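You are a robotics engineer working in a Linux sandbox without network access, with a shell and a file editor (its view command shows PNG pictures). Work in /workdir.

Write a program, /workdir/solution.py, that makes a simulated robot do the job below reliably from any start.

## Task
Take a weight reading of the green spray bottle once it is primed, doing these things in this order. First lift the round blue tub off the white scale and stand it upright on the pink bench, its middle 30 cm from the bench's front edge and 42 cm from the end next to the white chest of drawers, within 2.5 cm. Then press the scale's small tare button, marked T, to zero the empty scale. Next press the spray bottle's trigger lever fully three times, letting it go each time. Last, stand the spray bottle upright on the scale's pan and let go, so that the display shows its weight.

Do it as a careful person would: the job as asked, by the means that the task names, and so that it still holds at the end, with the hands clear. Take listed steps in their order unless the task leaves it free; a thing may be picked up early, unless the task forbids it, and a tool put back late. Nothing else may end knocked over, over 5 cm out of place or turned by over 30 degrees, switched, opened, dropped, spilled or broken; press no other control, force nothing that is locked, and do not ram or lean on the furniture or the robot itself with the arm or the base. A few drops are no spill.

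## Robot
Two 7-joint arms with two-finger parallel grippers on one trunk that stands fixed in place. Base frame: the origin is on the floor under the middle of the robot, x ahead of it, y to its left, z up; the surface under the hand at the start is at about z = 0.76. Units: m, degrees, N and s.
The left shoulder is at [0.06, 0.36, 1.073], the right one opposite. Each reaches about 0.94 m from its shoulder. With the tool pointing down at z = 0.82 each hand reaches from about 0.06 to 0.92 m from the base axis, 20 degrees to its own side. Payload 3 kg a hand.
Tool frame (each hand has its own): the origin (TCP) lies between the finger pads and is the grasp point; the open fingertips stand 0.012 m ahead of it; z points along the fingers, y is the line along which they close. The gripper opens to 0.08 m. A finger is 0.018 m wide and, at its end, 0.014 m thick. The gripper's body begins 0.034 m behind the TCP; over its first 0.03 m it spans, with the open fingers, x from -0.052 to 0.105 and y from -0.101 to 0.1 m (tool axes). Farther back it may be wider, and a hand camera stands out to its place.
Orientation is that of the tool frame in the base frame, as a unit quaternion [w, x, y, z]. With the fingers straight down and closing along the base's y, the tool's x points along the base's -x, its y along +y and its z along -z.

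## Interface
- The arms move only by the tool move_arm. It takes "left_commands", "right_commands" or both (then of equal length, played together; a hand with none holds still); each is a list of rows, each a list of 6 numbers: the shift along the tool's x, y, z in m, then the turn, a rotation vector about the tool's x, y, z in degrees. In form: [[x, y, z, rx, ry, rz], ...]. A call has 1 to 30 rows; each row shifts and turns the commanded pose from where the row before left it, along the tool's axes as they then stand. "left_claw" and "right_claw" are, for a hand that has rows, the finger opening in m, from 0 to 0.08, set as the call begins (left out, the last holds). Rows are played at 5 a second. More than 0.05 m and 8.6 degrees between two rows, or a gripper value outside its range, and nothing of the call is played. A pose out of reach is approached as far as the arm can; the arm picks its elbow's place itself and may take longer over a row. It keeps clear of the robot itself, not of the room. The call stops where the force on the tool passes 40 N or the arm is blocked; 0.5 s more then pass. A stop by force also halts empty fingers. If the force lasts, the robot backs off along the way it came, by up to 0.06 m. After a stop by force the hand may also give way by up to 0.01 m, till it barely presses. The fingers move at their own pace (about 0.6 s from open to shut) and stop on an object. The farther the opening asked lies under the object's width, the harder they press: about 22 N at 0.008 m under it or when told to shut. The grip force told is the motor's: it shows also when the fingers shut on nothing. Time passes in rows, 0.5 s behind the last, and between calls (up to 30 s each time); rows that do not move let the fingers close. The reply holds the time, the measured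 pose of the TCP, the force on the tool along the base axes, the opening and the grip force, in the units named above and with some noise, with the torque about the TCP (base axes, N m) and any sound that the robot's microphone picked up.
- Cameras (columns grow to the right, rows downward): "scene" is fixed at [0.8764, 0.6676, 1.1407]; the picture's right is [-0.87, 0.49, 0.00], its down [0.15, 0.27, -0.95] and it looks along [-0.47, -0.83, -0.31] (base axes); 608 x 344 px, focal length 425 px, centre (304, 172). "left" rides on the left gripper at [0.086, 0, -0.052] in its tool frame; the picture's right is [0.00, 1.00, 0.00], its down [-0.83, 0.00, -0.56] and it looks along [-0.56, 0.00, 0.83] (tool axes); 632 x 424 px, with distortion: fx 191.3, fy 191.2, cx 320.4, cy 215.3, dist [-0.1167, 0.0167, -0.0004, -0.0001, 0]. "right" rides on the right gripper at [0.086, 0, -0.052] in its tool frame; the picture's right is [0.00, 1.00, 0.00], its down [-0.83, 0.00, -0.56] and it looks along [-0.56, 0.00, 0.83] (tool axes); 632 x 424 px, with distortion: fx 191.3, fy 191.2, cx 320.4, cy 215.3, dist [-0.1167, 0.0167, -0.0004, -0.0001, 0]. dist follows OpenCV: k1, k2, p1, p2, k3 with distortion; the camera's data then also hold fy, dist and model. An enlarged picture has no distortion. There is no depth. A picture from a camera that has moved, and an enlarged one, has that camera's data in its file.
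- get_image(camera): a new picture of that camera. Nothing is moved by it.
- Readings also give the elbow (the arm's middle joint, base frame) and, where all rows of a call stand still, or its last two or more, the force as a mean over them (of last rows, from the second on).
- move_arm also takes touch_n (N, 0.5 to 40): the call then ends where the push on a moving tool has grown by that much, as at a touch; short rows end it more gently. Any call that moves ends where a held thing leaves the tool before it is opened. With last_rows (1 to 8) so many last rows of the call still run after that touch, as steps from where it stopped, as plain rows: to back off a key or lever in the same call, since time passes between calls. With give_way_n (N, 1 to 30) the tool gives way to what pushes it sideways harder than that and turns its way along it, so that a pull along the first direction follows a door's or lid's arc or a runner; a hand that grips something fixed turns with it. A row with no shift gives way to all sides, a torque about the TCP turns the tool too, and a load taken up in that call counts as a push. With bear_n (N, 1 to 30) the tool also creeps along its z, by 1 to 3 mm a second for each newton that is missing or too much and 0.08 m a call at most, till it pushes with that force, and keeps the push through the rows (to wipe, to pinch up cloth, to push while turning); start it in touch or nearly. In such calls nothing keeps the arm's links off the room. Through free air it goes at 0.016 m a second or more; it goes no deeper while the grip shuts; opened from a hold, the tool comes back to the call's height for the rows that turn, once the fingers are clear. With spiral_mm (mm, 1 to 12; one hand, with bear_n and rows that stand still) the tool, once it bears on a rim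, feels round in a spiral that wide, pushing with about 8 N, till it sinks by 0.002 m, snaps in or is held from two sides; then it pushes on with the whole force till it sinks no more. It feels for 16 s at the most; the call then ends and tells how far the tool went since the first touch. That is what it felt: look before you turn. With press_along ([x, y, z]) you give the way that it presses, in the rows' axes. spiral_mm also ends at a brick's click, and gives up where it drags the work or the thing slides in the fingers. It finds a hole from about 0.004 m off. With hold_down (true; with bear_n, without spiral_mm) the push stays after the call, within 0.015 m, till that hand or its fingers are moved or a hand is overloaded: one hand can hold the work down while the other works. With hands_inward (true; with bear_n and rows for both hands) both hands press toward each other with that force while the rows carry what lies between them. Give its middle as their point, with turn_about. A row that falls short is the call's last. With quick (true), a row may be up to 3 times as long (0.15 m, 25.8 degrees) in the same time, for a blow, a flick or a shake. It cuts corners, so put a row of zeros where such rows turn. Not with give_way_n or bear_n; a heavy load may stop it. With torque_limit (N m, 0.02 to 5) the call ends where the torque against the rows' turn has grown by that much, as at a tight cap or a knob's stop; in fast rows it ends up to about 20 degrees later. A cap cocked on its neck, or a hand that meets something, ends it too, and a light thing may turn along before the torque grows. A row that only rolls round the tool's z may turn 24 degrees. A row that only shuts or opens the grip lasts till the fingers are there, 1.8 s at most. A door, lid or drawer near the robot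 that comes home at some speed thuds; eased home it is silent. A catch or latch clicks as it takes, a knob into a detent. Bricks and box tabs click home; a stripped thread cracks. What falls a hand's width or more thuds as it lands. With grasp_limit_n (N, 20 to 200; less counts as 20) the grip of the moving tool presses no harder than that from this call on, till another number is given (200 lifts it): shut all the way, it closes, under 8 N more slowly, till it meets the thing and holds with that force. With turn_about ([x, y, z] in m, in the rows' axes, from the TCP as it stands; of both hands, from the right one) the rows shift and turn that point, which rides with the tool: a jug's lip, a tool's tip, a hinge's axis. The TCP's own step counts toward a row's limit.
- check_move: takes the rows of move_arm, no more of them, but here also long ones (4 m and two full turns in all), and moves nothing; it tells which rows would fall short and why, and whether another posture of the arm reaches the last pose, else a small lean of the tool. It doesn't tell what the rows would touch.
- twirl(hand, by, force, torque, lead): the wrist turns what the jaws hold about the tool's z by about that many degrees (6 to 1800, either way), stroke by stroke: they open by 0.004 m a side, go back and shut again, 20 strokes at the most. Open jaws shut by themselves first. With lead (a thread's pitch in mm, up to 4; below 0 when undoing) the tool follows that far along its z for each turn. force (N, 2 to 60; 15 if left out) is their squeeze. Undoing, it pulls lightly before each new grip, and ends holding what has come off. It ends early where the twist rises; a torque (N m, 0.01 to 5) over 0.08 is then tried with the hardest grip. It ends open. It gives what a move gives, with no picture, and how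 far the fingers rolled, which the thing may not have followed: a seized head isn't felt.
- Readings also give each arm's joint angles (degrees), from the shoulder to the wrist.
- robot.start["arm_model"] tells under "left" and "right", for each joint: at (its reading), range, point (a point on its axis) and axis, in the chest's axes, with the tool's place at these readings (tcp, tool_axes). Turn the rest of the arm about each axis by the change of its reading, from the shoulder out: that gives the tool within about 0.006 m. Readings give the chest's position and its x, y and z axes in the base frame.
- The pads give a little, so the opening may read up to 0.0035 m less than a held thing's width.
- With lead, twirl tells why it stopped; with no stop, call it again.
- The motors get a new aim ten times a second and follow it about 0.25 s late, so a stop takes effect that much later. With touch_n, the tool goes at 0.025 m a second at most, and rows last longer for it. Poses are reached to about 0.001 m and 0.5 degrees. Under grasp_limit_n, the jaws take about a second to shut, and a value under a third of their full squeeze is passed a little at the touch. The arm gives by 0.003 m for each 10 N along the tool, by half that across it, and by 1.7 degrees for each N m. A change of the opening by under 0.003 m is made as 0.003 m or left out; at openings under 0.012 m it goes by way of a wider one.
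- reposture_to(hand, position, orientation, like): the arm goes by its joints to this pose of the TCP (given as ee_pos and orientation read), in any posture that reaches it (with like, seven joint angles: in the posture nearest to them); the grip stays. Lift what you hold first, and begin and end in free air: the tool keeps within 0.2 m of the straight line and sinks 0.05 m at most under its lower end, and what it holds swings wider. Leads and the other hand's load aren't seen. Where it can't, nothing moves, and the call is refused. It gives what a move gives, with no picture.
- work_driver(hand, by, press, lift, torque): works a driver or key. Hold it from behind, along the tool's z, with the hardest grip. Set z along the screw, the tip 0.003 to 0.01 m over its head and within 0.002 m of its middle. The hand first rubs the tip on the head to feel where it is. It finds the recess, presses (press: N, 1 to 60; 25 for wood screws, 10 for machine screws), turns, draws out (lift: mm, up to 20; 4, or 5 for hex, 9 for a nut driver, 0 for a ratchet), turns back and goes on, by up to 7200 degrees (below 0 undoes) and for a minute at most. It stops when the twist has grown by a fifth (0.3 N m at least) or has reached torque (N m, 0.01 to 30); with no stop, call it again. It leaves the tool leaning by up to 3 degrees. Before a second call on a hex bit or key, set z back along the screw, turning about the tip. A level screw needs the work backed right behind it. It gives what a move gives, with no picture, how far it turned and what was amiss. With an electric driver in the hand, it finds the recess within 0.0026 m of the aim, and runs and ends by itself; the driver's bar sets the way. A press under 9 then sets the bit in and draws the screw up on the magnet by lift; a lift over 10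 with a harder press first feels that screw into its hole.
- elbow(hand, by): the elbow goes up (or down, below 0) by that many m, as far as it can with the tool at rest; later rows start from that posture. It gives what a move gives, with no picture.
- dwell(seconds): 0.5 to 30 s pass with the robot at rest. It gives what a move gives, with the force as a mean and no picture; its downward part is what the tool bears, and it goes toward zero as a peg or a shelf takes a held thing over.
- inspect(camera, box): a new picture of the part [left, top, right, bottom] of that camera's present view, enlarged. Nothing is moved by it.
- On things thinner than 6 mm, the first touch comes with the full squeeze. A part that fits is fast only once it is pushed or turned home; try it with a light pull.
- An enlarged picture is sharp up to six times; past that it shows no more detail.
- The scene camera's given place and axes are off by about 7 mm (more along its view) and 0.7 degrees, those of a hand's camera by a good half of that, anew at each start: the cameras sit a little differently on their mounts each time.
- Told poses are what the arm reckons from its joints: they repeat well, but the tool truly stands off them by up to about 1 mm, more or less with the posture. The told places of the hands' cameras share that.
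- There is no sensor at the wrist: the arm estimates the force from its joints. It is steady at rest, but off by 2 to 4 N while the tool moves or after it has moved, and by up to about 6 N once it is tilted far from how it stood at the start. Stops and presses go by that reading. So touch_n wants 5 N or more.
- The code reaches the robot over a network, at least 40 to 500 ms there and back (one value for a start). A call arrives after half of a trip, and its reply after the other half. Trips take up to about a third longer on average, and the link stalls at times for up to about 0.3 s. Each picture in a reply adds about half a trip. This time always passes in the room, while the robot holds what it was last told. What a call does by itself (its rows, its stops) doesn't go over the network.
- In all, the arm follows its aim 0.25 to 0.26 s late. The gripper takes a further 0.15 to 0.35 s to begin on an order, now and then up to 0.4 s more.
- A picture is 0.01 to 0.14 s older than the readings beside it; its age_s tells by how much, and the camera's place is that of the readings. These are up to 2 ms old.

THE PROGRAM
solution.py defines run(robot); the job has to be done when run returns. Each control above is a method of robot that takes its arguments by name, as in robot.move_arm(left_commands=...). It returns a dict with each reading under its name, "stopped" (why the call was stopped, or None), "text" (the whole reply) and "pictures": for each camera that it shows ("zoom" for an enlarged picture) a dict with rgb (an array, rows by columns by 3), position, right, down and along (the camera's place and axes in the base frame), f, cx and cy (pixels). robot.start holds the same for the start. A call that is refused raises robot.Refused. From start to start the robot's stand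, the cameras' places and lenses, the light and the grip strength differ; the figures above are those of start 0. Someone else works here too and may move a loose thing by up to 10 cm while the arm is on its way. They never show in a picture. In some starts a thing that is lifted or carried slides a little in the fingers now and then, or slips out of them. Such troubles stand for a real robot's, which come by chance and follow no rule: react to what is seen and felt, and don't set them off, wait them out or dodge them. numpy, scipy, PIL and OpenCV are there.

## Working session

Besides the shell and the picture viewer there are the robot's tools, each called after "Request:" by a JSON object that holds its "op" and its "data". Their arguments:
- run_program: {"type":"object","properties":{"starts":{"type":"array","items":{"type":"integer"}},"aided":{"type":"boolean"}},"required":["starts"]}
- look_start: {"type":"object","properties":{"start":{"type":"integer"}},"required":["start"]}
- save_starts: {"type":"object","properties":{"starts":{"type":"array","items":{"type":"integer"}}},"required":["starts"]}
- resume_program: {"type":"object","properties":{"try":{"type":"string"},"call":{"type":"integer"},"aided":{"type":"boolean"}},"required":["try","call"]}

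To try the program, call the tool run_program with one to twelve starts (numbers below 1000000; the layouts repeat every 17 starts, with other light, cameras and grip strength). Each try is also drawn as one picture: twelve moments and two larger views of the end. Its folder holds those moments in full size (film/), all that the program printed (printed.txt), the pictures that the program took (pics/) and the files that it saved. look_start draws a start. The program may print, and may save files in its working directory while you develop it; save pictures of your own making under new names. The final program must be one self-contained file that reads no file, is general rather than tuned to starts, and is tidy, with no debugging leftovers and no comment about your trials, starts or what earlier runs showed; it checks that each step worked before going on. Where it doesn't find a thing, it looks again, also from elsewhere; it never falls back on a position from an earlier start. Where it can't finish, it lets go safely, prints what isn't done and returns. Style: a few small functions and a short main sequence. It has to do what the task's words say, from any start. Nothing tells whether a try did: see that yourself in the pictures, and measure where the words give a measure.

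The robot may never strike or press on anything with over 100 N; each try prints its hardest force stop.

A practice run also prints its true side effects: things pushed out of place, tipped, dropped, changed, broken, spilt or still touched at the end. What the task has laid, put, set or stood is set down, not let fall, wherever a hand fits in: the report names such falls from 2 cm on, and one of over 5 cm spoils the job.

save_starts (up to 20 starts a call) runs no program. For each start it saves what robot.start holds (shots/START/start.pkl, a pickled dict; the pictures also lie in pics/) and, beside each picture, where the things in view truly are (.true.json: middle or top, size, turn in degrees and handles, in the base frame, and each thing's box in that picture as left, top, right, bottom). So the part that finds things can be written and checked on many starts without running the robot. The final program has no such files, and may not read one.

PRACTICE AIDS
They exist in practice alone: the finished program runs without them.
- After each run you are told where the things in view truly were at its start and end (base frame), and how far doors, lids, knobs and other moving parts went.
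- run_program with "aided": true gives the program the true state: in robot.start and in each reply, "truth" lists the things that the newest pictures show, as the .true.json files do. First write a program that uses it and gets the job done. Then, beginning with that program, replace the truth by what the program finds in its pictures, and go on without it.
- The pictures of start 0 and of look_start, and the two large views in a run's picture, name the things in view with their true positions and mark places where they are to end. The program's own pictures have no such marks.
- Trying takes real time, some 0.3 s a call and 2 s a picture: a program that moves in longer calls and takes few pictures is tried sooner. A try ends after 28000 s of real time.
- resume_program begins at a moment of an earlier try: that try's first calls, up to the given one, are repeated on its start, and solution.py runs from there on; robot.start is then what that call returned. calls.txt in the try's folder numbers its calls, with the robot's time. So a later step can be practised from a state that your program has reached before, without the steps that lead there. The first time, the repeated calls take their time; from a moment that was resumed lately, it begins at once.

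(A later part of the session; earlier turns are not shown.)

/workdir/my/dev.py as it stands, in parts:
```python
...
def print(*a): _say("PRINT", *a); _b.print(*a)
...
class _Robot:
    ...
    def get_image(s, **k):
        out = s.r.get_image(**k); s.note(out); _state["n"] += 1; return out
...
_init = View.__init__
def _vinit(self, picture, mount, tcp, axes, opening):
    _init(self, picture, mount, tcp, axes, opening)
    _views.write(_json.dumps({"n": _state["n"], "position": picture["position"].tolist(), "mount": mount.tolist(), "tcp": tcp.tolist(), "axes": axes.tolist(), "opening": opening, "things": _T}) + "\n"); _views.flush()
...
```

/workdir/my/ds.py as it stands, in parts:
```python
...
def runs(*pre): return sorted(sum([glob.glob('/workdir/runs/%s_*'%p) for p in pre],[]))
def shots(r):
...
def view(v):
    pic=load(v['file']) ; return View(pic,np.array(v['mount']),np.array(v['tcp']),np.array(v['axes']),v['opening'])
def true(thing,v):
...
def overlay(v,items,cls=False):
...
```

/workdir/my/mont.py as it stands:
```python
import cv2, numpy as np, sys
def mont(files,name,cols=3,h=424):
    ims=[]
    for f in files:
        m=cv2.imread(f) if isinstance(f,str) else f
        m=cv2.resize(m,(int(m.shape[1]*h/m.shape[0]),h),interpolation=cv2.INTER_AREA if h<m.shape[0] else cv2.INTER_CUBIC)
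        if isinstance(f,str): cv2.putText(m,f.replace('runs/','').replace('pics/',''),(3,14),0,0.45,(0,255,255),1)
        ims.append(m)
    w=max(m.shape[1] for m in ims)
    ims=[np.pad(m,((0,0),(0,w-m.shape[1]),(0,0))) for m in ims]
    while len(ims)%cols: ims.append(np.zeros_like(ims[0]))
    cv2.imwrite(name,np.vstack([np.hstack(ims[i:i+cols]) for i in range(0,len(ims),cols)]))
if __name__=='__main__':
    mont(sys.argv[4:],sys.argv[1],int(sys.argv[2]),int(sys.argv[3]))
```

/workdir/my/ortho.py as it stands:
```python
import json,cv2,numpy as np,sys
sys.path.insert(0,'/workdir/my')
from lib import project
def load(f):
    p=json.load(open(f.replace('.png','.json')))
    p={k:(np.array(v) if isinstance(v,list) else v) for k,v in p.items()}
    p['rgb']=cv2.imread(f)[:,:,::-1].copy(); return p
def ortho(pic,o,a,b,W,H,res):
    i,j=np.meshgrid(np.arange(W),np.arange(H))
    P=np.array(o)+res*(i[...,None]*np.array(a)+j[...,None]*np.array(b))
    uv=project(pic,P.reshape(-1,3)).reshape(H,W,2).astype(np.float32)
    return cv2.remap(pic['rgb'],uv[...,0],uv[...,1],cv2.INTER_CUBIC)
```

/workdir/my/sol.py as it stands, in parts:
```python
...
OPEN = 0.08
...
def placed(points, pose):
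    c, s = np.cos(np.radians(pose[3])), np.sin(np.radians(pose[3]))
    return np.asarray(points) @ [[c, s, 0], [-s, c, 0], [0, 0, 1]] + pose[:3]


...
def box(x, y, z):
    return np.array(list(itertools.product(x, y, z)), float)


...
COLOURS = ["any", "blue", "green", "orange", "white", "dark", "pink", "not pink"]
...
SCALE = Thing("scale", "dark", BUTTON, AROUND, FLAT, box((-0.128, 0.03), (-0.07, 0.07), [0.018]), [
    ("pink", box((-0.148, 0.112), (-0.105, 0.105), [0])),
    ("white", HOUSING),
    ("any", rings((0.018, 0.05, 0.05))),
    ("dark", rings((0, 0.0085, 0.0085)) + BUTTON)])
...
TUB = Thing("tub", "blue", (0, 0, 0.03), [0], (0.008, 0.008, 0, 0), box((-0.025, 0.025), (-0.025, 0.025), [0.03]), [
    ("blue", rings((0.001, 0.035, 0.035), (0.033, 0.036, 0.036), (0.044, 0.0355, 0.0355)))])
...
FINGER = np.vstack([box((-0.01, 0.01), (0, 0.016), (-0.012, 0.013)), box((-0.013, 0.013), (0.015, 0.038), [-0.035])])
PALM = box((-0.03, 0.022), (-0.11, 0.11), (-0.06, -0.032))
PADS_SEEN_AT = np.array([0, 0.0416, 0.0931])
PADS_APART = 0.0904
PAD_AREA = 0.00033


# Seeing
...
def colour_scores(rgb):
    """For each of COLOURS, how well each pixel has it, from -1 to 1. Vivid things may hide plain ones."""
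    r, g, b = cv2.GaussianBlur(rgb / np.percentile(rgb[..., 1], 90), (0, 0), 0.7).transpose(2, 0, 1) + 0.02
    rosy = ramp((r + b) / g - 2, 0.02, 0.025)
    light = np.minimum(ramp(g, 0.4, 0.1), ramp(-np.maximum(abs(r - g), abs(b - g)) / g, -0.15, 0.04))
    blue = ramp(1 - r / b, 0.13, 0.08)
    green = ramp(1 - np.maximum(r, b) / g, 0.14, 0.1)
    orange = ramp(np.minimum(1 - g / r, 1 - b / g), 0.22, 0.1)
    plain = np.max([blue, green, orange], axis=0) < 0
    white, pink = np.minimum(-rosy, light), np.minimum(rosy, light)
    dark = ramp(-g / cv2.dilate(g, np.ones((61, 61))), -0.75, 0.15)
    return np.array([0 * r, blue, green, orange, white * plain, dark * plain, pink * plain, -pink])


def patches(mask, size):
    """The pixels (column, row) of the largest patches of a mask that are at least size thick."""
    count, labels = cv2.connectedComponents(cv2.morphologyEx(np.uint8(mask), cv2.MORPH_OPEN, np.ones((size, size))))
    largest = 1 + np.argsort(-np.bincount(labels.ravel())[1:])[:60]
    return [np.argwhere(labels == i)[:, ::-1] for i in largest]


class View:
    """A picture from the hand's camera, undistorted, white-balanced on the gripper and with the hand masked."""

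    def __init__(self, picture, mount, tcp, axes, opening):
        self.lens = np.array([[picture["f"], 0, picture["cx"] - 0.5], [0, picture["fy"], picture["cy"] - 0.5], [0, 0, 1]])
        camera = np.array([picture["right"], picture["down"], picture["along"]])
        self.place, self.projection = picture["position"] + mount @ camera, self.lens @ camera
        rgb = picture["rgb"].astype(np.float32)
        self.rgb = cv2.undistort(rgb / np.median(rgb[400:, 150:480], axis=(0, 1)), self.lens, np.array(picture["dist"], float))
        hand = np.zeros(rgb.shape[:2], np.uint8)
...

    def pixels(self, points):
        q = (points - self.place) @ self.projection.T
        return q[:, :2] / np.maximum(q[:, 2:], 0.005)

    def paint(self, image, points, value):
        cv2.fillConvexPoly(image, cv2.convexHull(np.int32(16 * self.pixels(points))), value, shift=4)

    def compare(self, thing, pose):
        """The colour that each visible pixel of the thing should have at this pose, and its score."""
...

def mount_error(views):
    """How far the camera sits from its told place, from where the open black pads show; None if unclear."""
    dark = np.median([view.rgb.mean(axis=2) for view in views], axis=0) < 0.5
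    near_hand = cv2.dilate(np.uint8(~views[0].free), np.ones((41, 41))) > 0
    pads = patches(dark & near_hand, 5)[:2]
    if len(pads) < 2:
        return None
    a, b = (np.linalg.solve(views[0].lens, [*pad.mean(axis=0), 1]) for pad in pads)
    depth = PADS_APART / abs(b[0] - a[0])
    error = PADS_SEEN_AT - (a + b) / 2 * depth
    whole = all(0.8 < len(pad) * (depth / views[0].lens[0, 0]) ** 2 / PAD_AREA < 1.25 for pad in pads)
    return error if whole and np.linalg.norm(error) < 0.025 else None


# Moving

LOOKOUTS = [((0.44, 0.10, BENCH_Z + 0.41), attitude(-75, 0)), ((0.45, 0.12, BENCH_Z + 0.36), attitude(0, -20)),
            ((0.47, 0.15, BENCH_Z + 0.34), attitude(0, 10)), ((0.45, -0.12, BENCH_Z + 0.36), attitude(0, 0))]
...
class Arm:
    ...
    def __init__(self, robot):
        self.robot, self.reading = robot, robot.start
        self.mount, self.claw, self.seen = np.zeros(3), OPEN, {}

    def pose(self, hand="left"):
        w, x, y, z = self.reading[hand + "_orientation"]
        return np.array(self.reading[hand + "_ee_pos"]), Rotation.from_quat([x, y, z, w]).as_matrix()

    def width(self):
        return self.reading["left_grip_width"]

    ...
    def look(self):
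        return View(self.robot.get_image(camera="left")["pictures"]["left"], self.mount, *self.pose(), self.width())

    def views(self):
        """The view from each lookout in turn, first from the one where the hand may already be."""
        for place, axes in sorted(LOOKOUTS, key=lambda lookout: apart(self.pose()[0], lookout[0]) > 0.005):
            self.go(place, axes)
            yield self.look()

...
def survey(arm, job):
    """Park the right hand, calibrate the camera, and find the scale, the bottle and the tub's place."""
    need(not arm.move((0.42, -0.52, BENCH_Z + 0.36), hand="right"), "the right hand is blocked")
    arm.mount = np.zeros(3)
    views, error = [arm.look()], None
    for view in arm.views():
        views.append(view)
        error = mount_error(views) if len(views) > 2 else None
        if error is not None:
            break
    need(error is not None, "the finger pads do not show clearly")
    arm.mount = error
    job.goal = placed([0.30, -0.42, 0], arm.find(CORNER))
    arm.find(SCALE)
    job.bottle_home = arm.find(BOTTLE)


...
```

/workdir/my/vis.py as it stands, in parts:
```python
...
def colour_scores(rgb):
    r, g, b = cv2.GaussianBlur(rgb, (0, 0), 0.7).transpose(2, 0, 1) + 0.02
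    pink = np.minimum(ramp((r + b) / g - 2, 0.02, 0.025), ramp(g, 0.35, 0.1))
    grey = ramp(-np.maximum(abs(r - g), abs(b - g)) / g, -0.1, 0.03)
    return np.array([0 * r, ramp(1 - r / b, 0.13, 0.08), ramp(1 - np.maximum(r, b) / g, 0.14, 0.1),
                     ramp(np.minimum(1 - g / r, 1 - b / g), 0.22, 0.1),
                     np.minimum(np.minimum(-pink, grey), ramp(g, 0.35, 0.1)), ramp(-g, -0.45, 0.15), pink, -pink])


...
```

```bash
cd /workdir/my && cat > t4.py <<'E'
from ds import *
V={v['n']:v for v in shots(runs('029')[7])}
ims=[]
for n in (35,37,65):
    v=V[n]; w=view(v); T=true(TUB,v)
    print(n,w.compare(TUB,T)[1].mean(), np.percentile(w.rgb[...,1],90))
    import PIL.Image
    raw=cv2.imread(v['file'])
    im=overlay(w,[(TUB,T)],True)
    ims.append(np.hstack([raw,im]))
    lab=np.zeros(w.free.shape,np.uint8); w.paint(lab,placed(TUB.parts[0][1],T),1)
    m=(lab>0)&w.free
    print(np.percentile(w.rgb[m]*100,[10,50,90],axis=0), np.median(raw[400:,150:480],axis=(0,1)))
cv2.imwrite('m.png',cv2.resize(np.vstack(ims),None,fx=.8,fy=.8,interpolation=cv2.INTER_AREA))
E
python3 t4.py
```

```text
35 0.9729475 1.507019
[[31.5 37.  49.4]
 [41.3 47.8 63.7]
 [54.4 63.8 83.6]] [117.5 128.  122. ]
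37 0.999911 1.9120018
[[ 40.2  45.2  79.6]
 [ 54.7  60.9 104.2]
 [ 71.7  80.9 139.4]] [ 76. 109. 100.]
65 1.0 1.9498247
[[ 38.1  46.1  80.9]
 [ 51.   61.5 104.8]
 [ 69.   82.4 140.9]] [ 71. 102. 102.]
```

View /workdir/my/m.png

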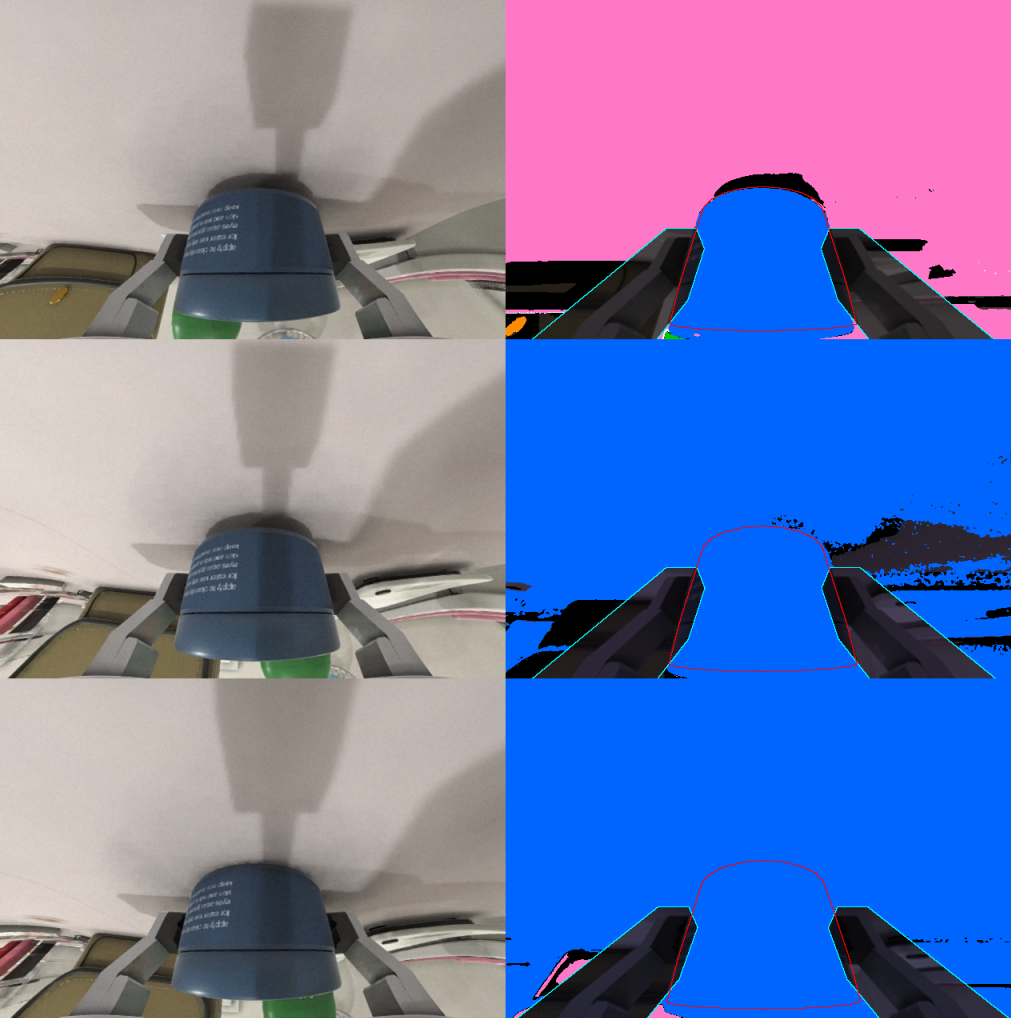

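```bash
cd /workdir/my && cat > t5.py <<'E'
from ds import *
np.set_printoptions(precision=3,suppress=True,linewidth=200)
R=runs('020','021','022','029'); seen={}
for r in R:
    s=r.split('start')[-1]
    if s in seen: continue
    try: V=shots(r)
    except Exception as e: continue
    p=load(V[1]['file']); seen[s]=(p['f'],r,V,p)
L=sorted(seen.values(),key=lambda x:x[0])
for f,r,V,p in L:
    tcp=np.array(V[1]['tcp']);A=np.array(V[1]['axes'])
    print(r[-12:],round(f),round(p['cy']),(p['position']-tcp)@A,np.array(p['along'])@A,np.array(V[-1]['mount'])*1000)
ims=[cv2.imread(x[2][1]['file']) for x in L[:2]+L[-7:]]
cv2.imwrite('m.png',cv2.resize(np.vstack([np.hstack(ims[i:i+3]) for i in (0,3,6)]),None,fx=.6,fy=.6,interpolation=cv2.INTER_AREA))
E
python3 t5.py
```

```text
/020_start10 191 215 [ 0.087  0.    -0.053] [-0.563 -0.002  0.826] [-2.882  0.304 -1.412]
/020_start11 191 215 [ 0.086  0.    -0.053] [-0.559 -0.002  0.829] [ 0.235  4.722 -8.411]
/020_start12 191 215 [ 0.086 -0.    -0.052] [-0.563  0.001  0.827] [  2.793  -1.479 -10.743]
/020_start13 191 215 [ 0.086  0.    -0.053] [-0.561  0.001  0.828] [ 6.141  0.072 -3.491]
/020_start14 191 215 [ 0.087  0.    -0.053] [-0.562 -0.003  0.827] [-7.274  1.083 -7.294]
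/020_start15 191 215 [ 0.087 -0.    -0.053] [-0.562 -0.002  0.827] [ 3.121  2.902 -2.418]
/020_start16 191 215 [ 0.086 -0.    -0.053] [-0.561  0.     0.828] [-0.761  0.282  3.487]
s/020_start7 191 215 [ 0.087 -0.    -0.052] [-0.562 -0.     0.827] [5.621 4.261 0.787]
s/020_start8 191 215 [ 0.087 -0.    -0.053] [-0.561  0.     0.828] [-3.054  0.728  6.314]
s/020_start9 191 215 [ 0.087  0.    -0.053] [-0.562 -0.004  0.827] [ 2.592  2.886 -3.951]
s/021_start1 191 215 [ 0.086  0.    -0.052] [-0.561  0.     0.828] [ 2.884  2.445 -8.006]
022_start100 191 215 [ 0.086 -0.    -0.053] [-0.562  0.     0.827] [-0.829 -0.623  3.034]
022_start101 191 215 [ 0.087  0.    -0.053] [-0.562  0.001  0.827] [ 3.024  1.468 -0.406]
022_start102 191 215 [ 0.087 -0.    -0.053] [-0.563  0.     0.826] [-0.527  3.933  2.391]
022_start103 191 215 [ 0.086 -0.001 -0.052] [-0.561 -0.001  0.828] [-0.921  2.165 -3.021]
022_start104 191 215 [ 0.087 -0.    -0.053] [-0.565 -0.     0.825] [ 2.101 -4.496 -0.996]
022_start105 191 215 [ 0.086 -0.    -0.053] [-0.563  0.002  0.827] [ 0.66  -1.589 -0.811]
022_start106 191 215 [ 0.086 -0.    -0.053] [-0.562  0.     0.827] [ 2.88   4.803 -7.793]
022_start107 191 215 [ 0.087 -0.    -0.053] [-0.564  0.     0.826] [-3.194  4.093  6.14 ]
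022_start108 191 215 [ 0.087 -0.    -0.052] [-0.569 -0.002  0.822] [ 0.575 -1.724 -5.013]
022_start109 191 215 [ 0.086 -0.001 -0.052] [-0.564  0.     0.826] [-0.741  1.75  -2.251]
022_start110 191 215 [ 0.086  0.001 -0.053] [-0.562 -0.     0.827] [2.152 3.592 1.29 ]
022_start111 191 215 [ 0.087 -0.    -0.053] [-0.565  0.002  0.825] [ 2.529  2.155 -4.912]
029_start300 191 215 [ 0.086 -0.    -0.053] [-0.562  0.001  0.827] [-1.884 -4.4   -3.269]
029_start301 191 215 [ 0.086 -0.001 -0.053] [-0.563  0.001  0.827] [0.503 4.04  3.357]
029_start302 191 215 [ 0.087  0.001 -0.053] [-0.562  0.     0.827] [ 3.408  0.893 -4.325]
029_start303 191 215 [ 0.086  0.    -0.053] [-0.561  0.001  0.828] [-2.16  5.42 -3.69]
029_start304 191 215 [ 0.087  0.    -0.053] [-0.562 -0.001  0.827] [4.436 3.148 5.561]
029_start305 191 215 [ 0.086  0.    -0.053] [-0.564 -0.     0.826] [-3.179  1.239 -0.698]
029_start306 191 215 [ 0.086  0.    -0.053] [-0.562  0.     0.827] [-0.1   -1.305 -4.572]
029_start307 191 215 [ 0.086 -0.    -0.053] [-0.563  0.001  0.827] [-0.267 -3.855 15.015]
029_start308 191 215 [ 0.088 -0.    -0.052] [-0.562 -0.002  0.827] [ 1.306  5.636 -2.173]
029_start309 191 215 [ 0.086 -0.    -0.053] [-0.562  0.002  0.827] [-2.882 -1.876 -3.024]
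029_start310 191 215 [ 0.086 -0.    -0.053] [-0.562 -0.001  0.827] [-3.398 -2.642 -4.691]
029_start311 191 215 [ 0.086 -0.001 -0.053] [-0.563  0.     0.827] [-3.33   0.428 -1.059]
```

View /workdir/my/m.png

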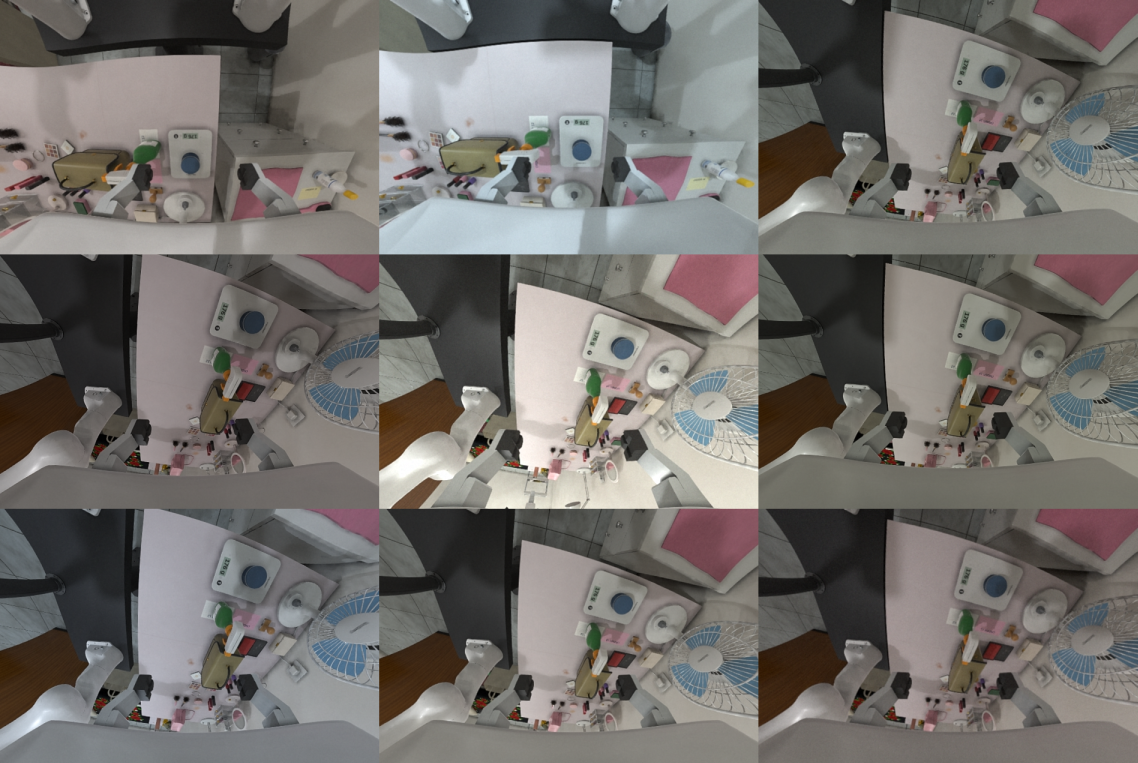

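```bash
cd /workdir/my && cat > t6.py <<'E'
from ds import *
from multiprocessing import Pool
np.set_printoptions(precision=1,suppress=True,linewidth=200)
def one(r):
    V=shots(r); A=[];B=[];C=[]
    for v in V:
        if not np.any(v['mount']): continue
        pic=load(v['file']); w=view(v); raw=pic['rgb'].astype(np.float32)
        ref=np.median(raw[400:,150:480],axis=(0,1)); A.append(ref[[0,2]]/ref[1])
        und=w.rgb*ref
        tcp=np.array(v['tcp']);ax=np.array(v['axes'])
        m=np.zeros(w.free.shape,np.uint8)
        link=np.vstack([box((-0.006,0.006),(0.009,0.014),[-0.012]),box((-0.008,0.008),(0.022,0.032),[-0.033])])+[0,v['opening']/2,0]
        for part in (link,link*[1,-1,1]): w.paint(m,tcp+part@ax.T,1)
        c=np.median(und[m>0],axis=0); B.append(c[[0,2]]/c[1])
        c=np.median(und[~w.free],axis=0); C.append(c[[0,2]]/c[1])
    A,B,C=[np.log(np.array(x))*100 for x in (A,B,C)]
    a=np.median(A,axis=0)
    return f"{r[-12:]} palm {a} maxdev {abs(A-a).max(0)} | link-palm {np.median(B,axis=0)-a} maxdev {abs(B-np.median(B,axis=0)).max(0)} | mask-palm {np.median(C,axis=0)-a} maxdev {abs(C-np.median(C,axis=0)).max(0)}"
with Pool(8) as P:
    for l in P.map(one,runs('022','029')): print(l)
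E
nproc; python3 t6.py
```

```text
2
022_start100 palm [ 5.2 -4.4] maxdev [3.4 3.3] | link-palm [-2.3 -0.3] maxdev [7.7 2.5] | mask-palm [ 0.3 -1.5] maxdev [5.4 6.3]
022_start101 palm [ 3.4 -6. ] maxdev [2.9 2.6] | link-palm [-1.3 -0.6] maxdev [4.  2.8] | mask-palm [ 0.6 -0.8] maxdev [2.9 1.9]
022_start102 palm [ 4.2 -3.8] maxdev [3.1 2.6] | link-palm [-1.5 -0.2] maxdev [4.7 2.6] | mask-palm [ 0.1 -0.7] maxdev [2.3 2.7]
022_start103 palm [ 6.4 -9.1] maxdev [3.1 2.2] | link-palm [-0.9 -0.1] maxdev [3.3 2.6] | mask-palm [ 0.5 -0.3] maxdev [3.2 1.8]
022_start104 palm [-6.5  4.7] maxdev [3.  2.7] | link-palm [-1.6 -0.9] maxdev [6.2 2. ] | mask-palm [ 0.8 -1.7] maxdev [3.3 3.3]
022_start105 palm [1.6 0.9] maxdev [2.7 2. ] | link-palm [-2.  -0.2] maxdev [6.5 2.1] | mask-palm [-0.  -0.8] maxdev [3.2 2.4]
022_start106 palm [ 5.2 -5.4] maxdev [3.6 2.6] | link-palm [-0.9  0.2] maxdev [3.6 3. ] | mask-palm [ 0.  -0.4] maxdev [3.5 2.5]
022_start107 palm [-2.   0.6] maxdev [2.8 3.2] | link-palm [-2.1 -0.9] maxdev [5.  2.8] | mask-palm [ 0.2 -1.7] maxdev [4.  2.3]
022_start108 palm [ 3.3 -2.1] maxdev [2.6 2.6] | link-palm [-1.  -0.7] maxdev [4.4 2.5] | mask-palm [ 0.8 -1.1] maxdev [2.  1.9]
022_start109 palm [2.7 0. ] maxdev [2.7 2.9] | link-palm [-0.9 -1.1] maxdev [3.4 2.3] | mask-palm [ 0.4 -1.3] maxdev [2.6 2. ]
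022_start110 palm [-5.2 -0.9] maxdev [3.3 3.1] | link-palm [-1.3 -0.3] maxdev [5.  2.7] | mask-palm [ 1.7 -1.6] maxdev [2.2 2.2]
022_start111 palm [ 3.2 -8.1] maxdev [3. 3.] | link-palm [-1.6 -0. ] maxdev [4.4 3.8] | mask-palm [ 0.6 -0.4] maxdev [3.5 2.6]
029_start300 palm [-0.8 -2.6] maxdev [3.2 2.5] | link-palm [-1.6 -0.7] maxdev [4.8 3.4] | mask-palm [ 0.3 -1.1] maxdev [2.4 2.3]
029_start301 palm [ 3.  -2.9] maxdev [3.2 3.4] | link-palm [-1.6 -0.4] maxdev [4.  2.7] | mask-palm [ 0.5 -1.4] maxdev [2.4 2.4]
029_start302 palm [ 2.8 -5. ] maxdev [2.6 2.8] | link-palm [-0.5  0.1] maxdev [3.6 3.6] | mask-palm [ 0.9 -0.7] maxdev [2.4 1.6]
029_start303 palm [ 5.6 -2.8] maxdev [3.  2.2] | link-palm [-1.5 -0.1] maxdev [2.8 3. ] | mask-palm [-0.1 -0.4] maxdev [2.9 1.9]
029_start304 palm [-5.3  0. ] maxdev [2.8 2.2] | link-palm [-1.9 -0.5] maxdev [5.8 2.7] | mask-palm [ 0.3 -0.9] maxdev [5.  2.8]
029_start305 palm [-0.8 -3.8] maxdev [2.8 2.7] | link-palm [-1.4 -0.2] maxdev [6.5 2.8] | mask-palm [ 1.  -1.2] maxdev [2.3 2.3]
029_start306 palm [ 3.5 -1.8] maxdev [3.2 3.2] | link-palm [-1.4  0.2] maxdev [3.7 3.1] | mask-palm [ 0.9 -0.3] maxdev [2.7 1.9]
029_start307 palm [ 2.3 -7.1] maxdev [19.6 29.5] | link-palm [-2.6  1.8] maxdev [1.9 2.5] | mask-palm [-1.6  1.8] maxdev [9.8 3.2]
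029_start308 palm [ 0.9 -6.1] maxdev [3.  3.6] | link-palm [-0.7 -1.4] maxdev [2.  2.8] | mask-palm [ 0.4 -1.6] maxdev [2.8 2.3]
029_start309 palm [-2.7  3.8] maxdev [2.3 2.5] | link-palm [-1.8  0. ] maxdev [5.2 2.5] | mask-palm [ 0.3 -0.5] maxdev [2.5 2.2]
029_start310 palm [ 1.5 -2.8] maxdev [3.6 2.9] | link-palm [-0.8 -0.7] maxdev [4.2 2.4] | mask-palm [ 1.2 -0.9] maxdev [2.4 1.9]
029_start311 palm [ 5.3 -2.1] maxdev [3.4 2.5] | link-palm [-1.7 -0.6] maxdev [5.5 3. ] | mask-palm [ 0.4 -1.2] maxdev [2.  2.4]
```

```bash
cd /workdir/my && cat > t7.py <<'E'
from ds import *
from multiprocessing import Pool
np.set_printoptions(precision=1,suppress=True,linewidth=200)
LINK=np.vstack([box((-0.006,0.006),(0.009,0.014),[-0.012]),box((-0.008,0.008),(0.022,0.032),[-0.033])])
def one(r):
    V=shots(r); rows=[]; L1=[]
    mount=V[-1]['mount']
    for i,v in enumerate(V):
        if v['tcp'][2]<1.09 or v['axes'][2][2]>-0.5: continue
        v=dict(v,mount=mount)
        pic=load(v['file']); w=view(v); raw=pic['rgb'].astype(np.float32)
        ref=np.median(raw[400:,150:480],axis=(0,1)); und=w.rgb*ref
        tcp=np.array(v['tcp']);ax=np.array(v['axes'])
        m=np.zeros(w.free.shape,np.uint8); link=LINK+[0,v['opening']/2,0]
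        for part in (link,link*[1,-1,1]): w.paint(m,tcp+part@ax.T,1)
        l=np.mean(und[m>0],axis=0); l2=np.median(und[m>0],axis=0)
        if i<4: L1.append(l)
        try: S=true(SCALE,v)
        except KeyError: continue
        lab=np.zeros(w.free.shape,np.uint8)
        for c,P in SCALE.parts: w.paint(lab,placed(P,S),COLOURS.index(c))
        wh=und[(lab==4)&w.free]; pk=und[(lab==6)&w.free]
        if len(wh)<300: continue
        rows.append((ref,l,l2,wh,pk))
    L1=np.mean(L1,axis=0); out=[]
    ro=lambda px,ref: 100*np.median(((px/ref)[:,0]+(px/ref)[:,2])/(px/ref)[:,1]-2)
    for ref,l,l2,wh,pk in rows: out.append([[ro(wh,x),ro(pk,x)] for x in (ref,l,l2,L1)])
    return r,np.array(out)
R={r.split('start')[-1]:r for r in runs('020','021','029')}
with Pool(2) as P: res=P.map(one,list(R.values()))
for r,o in res:
    if '307' in r: print(r[-8:],o.min(0).ravel(),o.max(0).ravel())
A=np.concatenate([o for r,o in res if '307' not in r]); print(len(A))
for k,n in enumerate(('palm','link mean','link median','link once')):
    print(n,'white',np.percentile(A[:,k,0],[0,2,50,98,100]),'pink',np.percentile(A[:,k,1],[0,2,50,98,100]))
E
python3 t7.py
```

```text
start307 [-2.8  4.4 -1.   6.3 -1.9  5.4 -1.   6.2] [-0.7  6.6 -0.6  6.7  0.8  8.3 -0.7  6.6]
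360
palm white [-4.5 -3.5 -1.9  0.6  1.1] pink [3.2 4.2 6.  8.5 8.9]
link mean white [-3.7 -3.3 -1.1 -0.   0.1] pink [3.9 4.9 6.8 7.6 7.9]
link median white [-5.1 -4.2 -1.4  0.4  0.8] pink [2.7 3.7 6.7 8.  8.7]
link once white [-3.5 -3.3 -1.5 -0.5 -0.3] pink [4.7 4.9 6.4 7.1 7.4]
```

```bash
cd /workdir/my && cp sol.py sol_v2.py && python3 - <<'E'
s=open('sol.py').read()
s=s.replace('''PALM = box(''','''GREY_LINK = np.vstack([box((-0.006, 0.006), (0.009, 0.014), [-0.012]), box((-0.008, 0.008), (0.022, 0.032), [-0.033])])
PALM = box(''')
s=s.replace('''cv2.GaussianBlur(rgb / np.percentile(rgb[..., 1], 90), (0, 0), 0.7)''','''cv2.GaussianBlur(rgb, (0, 0), 0.7)''')
old=s[s.index('    """A picture from the hand\'s camera'):s.index("    def pixels(self, points):")]
new='''    """A picture from the hand's camera, undistorted, white-balanced and with the hand masked."""

    def __init__(self, picture, mount, white, tcp, axes, opening):
        self.lens = np.array([[picture["f"], 0, picture["cx"] - 0.5], [0, picture["fy"], picture["cy"] - 0.5], [0, 0, 1]])
        camera = np.array([picture["right"], picture["down"], picture["along"]])
        self.place, self.projection = picture["position"] + mount @ camera, self.lens @ camera
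        rgb = cv2.undistort(np.float32(picture["rgb"] / white), self.lens, np.array(picture["dist"], float))
        self.rgb = rgb / np.percentile(rgb[..., 1], 90)
        hand = np.zeros(rgb.shape[:2], np.uint8)
        for side in (1, -1):
            for part, value in ((PALM, 1), (FINGER + [0, opening / 2, 0], 1), (GREY_LINK + [0, opening / 2, 0], 2)):
                self.paint(hand, tcp + part * [1, side, 1] @ axes.T, value)
        self.free, self.grey = hand == 0, self.rgb[hand == 2].mean(axis=0) * white
        self.scores = colour_scores(self.rgb) * self.free

'''
s=s.replace(old,new)
s=s.replace("self.mount, self.claw, self.seen = np.zeros(3), OPEN, {}","self.mount, self.white, self.claw, self.seen = np.zeros(3), np.ones(3), OPEN, {}")
s=s.replace('''        return View(self.robot.get_image(camera="left")["pictures"]["left"], self.mount, *self.pose(), self.width())''','''        picture = self.robot.get_image(camera="left")["pictures"]["left"]
        return View(picture, self.mount, self.white, *self.pose(), self.width())''')
s=s.replace('''    arm.mount = error
''','''    arm.mount = error
    arm.white = arm.look().grey
''')
s=s.replace("for view in views], axis=0) < 0.5","for view in views], axis=0) < PAD_SHADE")
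s=s.replace("PAD_AREA = 0.00033\n","PAD_AREA = 0.00033\nPAD_SHADE = 0.33\n")
open('sol.py','w').write(s)
d=open('dev.py').read()
d=d.replace("def _vinit(self, picture, mount, tcp, axes, opening):\n    _init(self, picture, mount, tcp, axes, opening)","def _vinit(self, picture, mount, white, tcp, axes, opening):\n    _init(self, picture, mount, white, tcp, axes, opening)")
open('dev.py','w').write(d)
d=open('ds.py').read()
d=d.replace("return View(pic,np.array(v['mount']),","return View(pic,np.array(v['mount']),np.array(v.get('white',[1,1,1.])),")
open('ds.py','w').write(d)
E
cat > t8.py <<'E'
from ds import *
import sol
from multiprocessing import Pool
np.set_printoptions(precision=2,suppress=True,linewidth=200)
TS=(0.22,0.26,0.3,0.34,0.38,0.42,0.46,0.5)
def one(r):
    V=shots(r); old=np.array(V[-1]['mount'])
    W=[view(v) for v in V if not np.any(v['mount'])][:3]
    out=[]
    for T in TS:
        sol.PAD_SHADE=T; e=mount_error(W); out.append(np.full(3,np.nan) if e is None else (e-old)*1000)
    return r,np.array(out),len(W)
R={r.split('start')[-1]:r for r in runs('020','021','022','024','027','028','029')}
with Pool(2) as P: res=P.map(one,list(R.values()))
A=np.array([o for r,o,n in res]); print(len(A),set(n for r,o,n in res))
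for k,T in enumerate(TS): print(T,'none',np.isnan(A[:,k,0]).sum(),'mean',np.nanmean(A[:,k],0),'sd',np.nanstd(A[:,k],0),'max',np.nanmax(abs(A[:,k]),0), [r[-5:] for r,o,n in res if np.isnan(o[k,0])][:6])
E
python3 t8.py
```

```text
41 {3}
0.22 none 41 mean [nan nan nan] sd [nan nan nan] max [nan nan nan] ['art10', 'art11', 'art12', 'art13', 'art14', 'art15']
0.26 none 38 mean [-0.14  0.59 -0.03] sd [0.14 0.21 0.1 ] max [0.29 0.87 0.17] ['art10', 'art11', 'art12', 'art13', 'art14', 'art15']
0.3 none 7 mean [-0.04  0.45 -0.06] sd [0.08 0.37 0.27] max [0.34 1.38 1.27] ['rt101', 'rt104', 'rt108', 'tart2', 'rt300', 'rt309']
0.34 none 0 mean [-0.04  0.08  0.02] sd [0.06 0.12 0.11] max [0.23 0.63 0.37] []
0.38 none 0 mean [-0.02  0.03 -0.02] sd [0.04 0.07 0.1 ] max [0.15 0.2  0.27] []
0.42 none 0 mean [ 0.05 -0.08 -0.15] sd [0.11 0.19 0.26] max [0.37 0.66 1.01] []
0.46 none 2 mean [ 0.13 -0.18 -0.31] sd [0.2  0.28 0.45] max [0.68 1.18 1.53] ['art16', 'tart7']
0.5 none 10 mean [ 0.11 -0.14 -0.29] sd [0.2  0.25 0.39] max [0.57 0.71 1.28] ['art11', 'art16', 'tart7', 'rt100', 'rt102', 'tart0']/workdir/my/t8.py:16: RuntimeWarning: Mean of empty slice
  for k,T in enumerate(TS): print(T,'none',np.isnan(A[:,k,0]).sum(),'mean',np.nanmean(A[:,k],0),'sd',np.nanstd(A[:,k],0),'max',np.nanmax(abs(A[:,k]),0), [r[-5:] for r,o,n in res if np.isnan(o[k,0])][:6])
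numpy/lib/_nanfunctions_impl.py:2015: RuntimeWarning: Degrees of freedom <= 0 for slice.
  var = nanvar(a, axis=axis, dtype=dtype, out=out, ddof=ddof,
/workdir/my/t8.py:16: RuntimeWarning: All-NaN slice encountered
  for k,T in enumerate(TS): print(T,'none',np.isnan(A[:,k,0]).sum(),'mean',np.nanmean(A[:,k],0),'sd',np.nanstd(A[:,k],0),'max',np.nanmax(abs(A[:,k]),0), [r[-5:] for r,o,n in res if np.isnan(o[k,0])][:6])
```

```bash
cd /workdir/my && python3 - <<'E'
s=open('sol.py').read()
old=s[s.index("def mount_error(views):"):s.index("# Moving")]
new='''def mount_error(views):
    """How far the camera sits from its told place, from where the open black pads show; None if unclear."""
    light = np.median([view.rgb.mean(axis=2) for view in views], axis=0)
    near_hand = cv2.dilate(np.uint8(~views[0].free), np.ones((61, 61))) > 0
    for shade in (0.38, 0.44, 0.32, 0.5):
        pads = patches((light < shade) & near_hand, 5)[:2]
        if len(pads) == 2:
            a, b = (np.linalg.solve(views[0].lens, [*pad.mean(axis=0), 1]) for pad in pads)
            depth = PADS_APART / abs(b[0] - a[0])
            error = PADS_SEEN_AT - (a + b) / 2 * depth
            whole = all(0.8 < len(pad) * (depth / views[0].lens[0, 0]) ** 2 / PAD_AREA < 1.25 for pad in pads)
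            if whole and np.linalg.norm(error) < 0.03:
                return error
    return None


'''
s=s.replace(old,new).replace("PAD_SHADE = 0.33\n","")
open('sol.py','w').write(s)
d=open('ds.py').read()
d=d.replace("    return V\ndef view","    white=view([v for v in V if np.any(v['mount'])][0]).grey\n    for v in V:\n        if np.any(v['mount']): v['white']=white\n    return V\ndef view")
open('ds.py','w').write(d)
E
sed -i 's/^TS=.*/TS=(0,)/' t8.py; python3 t8.py; cat t2.py
```

```text
41 {3}
0 none 0 mean [-0.02  0.03 -0.02] sd [0.04 0.07 0.1 ] max [0.15 0.2  0.27] []
from ds import *
import multiprocessing,time
from collections import defaultdict
TH={'sca':SCALE,'spr':BOTTLE,'tub':TUB,'ben':CORNER}
def one(r):
    out=[]
    for v in shots(r):
        if v['tag'][1]=='search' and v['tag'][2][:3] in sys.argv[1].split(','):
            th=TH[v['tag'][2][:3]]; V=view(v); t=true(th,v); t0=time.time(); f=V.search(th); dt=time.time()-t0
            if f is not None and t[2]>.77: f=V.fit(th,np.array([*f[:2],PAN_Z,f[3]]),th.steps)
            p=V.fit(th,t,th.steps) if f is None else f; c,s=V.compare(th,p)
            q=[s[c==k].mean() if (c==k).any() else np.nan for k in sorted({COLOURS.index(n) for n,_ in th.parts}-{0})]
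            e=np.full(4,np.nan) if f is None else (f-t)*[1000,1000,1000,1]; e[3]=wrapped(e[3])
            on=true(BOTTLE,v)[2]>0.77 if 'water spray bottle' in v['things'] else False
            out.append(((th.name[:5],v['tag'][0],round(v['tcp'][2],2),int(on),int(V.shows(th,p))),[*e,dt,*np.multiply(q,100),s.mean()*100],(r[-12:],v['n'])))
    return out
if __name__=='__main__':
    import warnings; warnings.simplefilter('ignore')
    E=defaultdict(list);W=defaultdict(list)
    for o in multiprocessing.Pool(2).map(one,runs(*(sys.argv[2:] or ('018','019','020')))):
        for k,e,w in o:
            E[k].append(e)
            if k[-1] and not (np.abs(e[:2]).max()<10 and abs(e[3])<10): W[k].append(w)
    for k in sorted(E):
        e=np.array(E[k]); print(*k,'%d/%d'%(np.isfinite(e[:,0]).sum(),len(e)),'max',np.nanmax(abs(e[:,:4]),0),'t %.1f'%e[:,4].mean(),'qmin',e[:,5:].min(0).round(),W[k][:3])
```

```bash
cd /workdir/my && time python3 t2.py sca,spr,tub,ben 020 021 029 2>&1 | cut -c1-200
```

```text
multiprocessing.pool.RemoteTraceback: 
"""
Traceback (most recent call last):
  File "/workdir/my/t2.py", line 7, in one
    for v in shots(r):
             ~~~~~^^^
  File "/workdir/my/ds.py", line 18, in shots
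    white=view([v for v in V if np.any(v['mount'])][0]).grey
               ~~~~~~~~~~~~~~~~~~~~~~~~~~~~~~~~~~~~^^^
IndexError: list index out of range
"""

The above exception was the direct cause of the following exception:

Traceback (most recent call last):
  File "/workdir/my/t2.py", line 20, in <module>
    for o in multiprocessing.Pool(2).map(one,runs(*(sys.argv[2:] or ('018','019','020')))):
             ~~~~~~~~~~~~~~~~~~~~~~~~~~~^^^^^^^^^^^^^^^^^^^^^^^^^^^^^^^^^^^^^^^^^^^^^^^^^^
IndexError: list index out of range
real	1m47.542s
user	3m27.198s
sys	0m1.370s
```

```bash
cd /workdir/my && sed -i "s/^    white=view(/    if not any(np.any(v['mount']) for v in V): return []\n    white=view(/" ds.py && python3 t2.py sca,spr,tub,ben 020 021 029 2>&1 | cut -c1-200
```

```text
bench survey 1.12 0 1 24/24 max [5.6 7.5 0.  0.6] t 1.4 qmin [97. 85. 95.] []
scale survey 1.12 0 1 24/24 max [6.1 4.3 0.  0.5] t 0.7 qmin [77. 59. 92. 83.] []
scale tare 1.05 0 1 0/10 max [nan nan nan nan] t 0.7 qmin [75. 20. 63. 73.] [('/020_start10', 38), ('/020_start11', 40), ('/020_start12', 40)]
scale tare 1.12 0 1 11/11 max [4.9 3.9 0.  0.5] t 0.6 qmin [82. 49. 89. 85.] []
scale tare 1.17 0 1 13/13 max [4.5 3.8 0.  0.6] t 0.6 qmin [82. 71. 83. 84.] []
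scale weigh 1.12 0 1 3/3 max [3.7 2.2 0.  0.4] t 0.6 qmin [84. 56. 82. 83.] []
scale weigh 1.12 1 1 13/13 max [7.2 5.  0.  0.8] t 0.6 qmin [73. 39. 89. 79.] []
scale weigh 1.17 0 1 16/16 max [5.4 4.1 0.  0.8] t 0.6 qmin [82. 72. 87. 86.] []
scale weigh 1.17 1 1 26/26 max [5.3 5.  0.  1.1] t 0.6 qmin [74. 51. 74. 78.] []
scale weigh 1.18 0 0 0/1 max [nan nan nan nan] t 0.7 qmin [95. 70. 84. 93.] []
scale weigh 1.18 0 1 9/9 max [3.7 5.8 0.  0.9] t 0.6 qmin [87. 70. 86. 87.] []
spray move_tub 1.12 0 1 6/6 max [3.5 3.2 0.  1.9] t 0.6 qmin [79. 73. 77.] []
spray move_tub 1.17 0 1 13/13 max [1.9 3.3 0.  1.8] t 0.6 qmin [79. 49. 75.] []
spray prime 1.05 0 1 10/10 max [2.3 5.8 0.  1.6] t 0.6 qmin [89. 41. 80.] []
spray prime 1.17 0 1 13/13 max [3.1 5.2 0.  1.2] t 0.5 qmin [80. 44. 73.] []
spray survey 1.12 0 0 0/13 max [nan nan nan nan] t 0.6 qmin [83. nan 78.] []
spray survey 1.12 0 1 11/11 max [3.9 3.3 0.  1.2] t 0.6 qmin [77. 70. 78.] []
spray survey 1.17 0 1 13/13 max [2.6 3.9 0.  1.4] t 0.5 qmin [81. 52. 75.] []
spray tare 1.12 0 0 0/6 max [nan nan nan nan] t 0.6 qmin [81. nan 78.] []
spray tare 1.12 0 1 5/5 max [3.4 3.7 0.  1.4] t 0.6 qmin [82. 67. 79.] []
spray tare 1.17 0 1 18/18 max [2.9 4.2 0.  1.4] t 0.5 qmin [78. 45. 72.] []
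spray weigh 1.12 0 0 0/2 max [nan nan nan nan] t 0.5 qmin [81. 69. 78.] []
spray weigh 1.12 0 1 1/1 max [3.7 2.1 0.  1.9] t 0.5 qmin [86. 78. 84.] []
spray weigh 1.12 1 0 1/2 max [1.8 0.5 0.  3.9] t 0.6 qmin [87. 64. 81.] []
spray weigh 1.12 1 1 11/11 max [2.9 2.5 0.  4.9] t 0.6 qmin [83. 65. 79.] []
spray weigh 1.17 0 1 17/17 max [2.9 3.4 0.  2. ] t 0.5 qmin [77. 37. 73.] []
spray weigh 1.17 1 1 16/16 max [3.1 2.9 0.  2.4] t 0.5 qmin [83. 61. 77.] []
spray weigh 1.18 0 1 8/8 max [1.7 3.9 0.  1.5] t 0.5 qmin [79. 41. 74.] []
tub move_tub 1.12 0 1 11/11 max [5.1 3.9 0.  0. ] t 0.0 qmin [74. 74.] []
tub move_tub 1.17 0 1 21/21 max [4.3 6.1 0.  0. ] t 0.0 qmin [71. 71.] []
tub recheck_tub 1.17 1 0 0/2 max [nan nan nan nan] t 0.0 qmin [61. 61.] []
tub recheck_tub 1.17 1 1 11/11 max [5.4 7.5 0.  0. ] t 0.0 qmin [70. 70.] []
```

```bash
cd /workdir && cat my/sol.py my/dev.py > solution.py && python3 -m py_compile solution.py && echo ok
```

```text
ok
```

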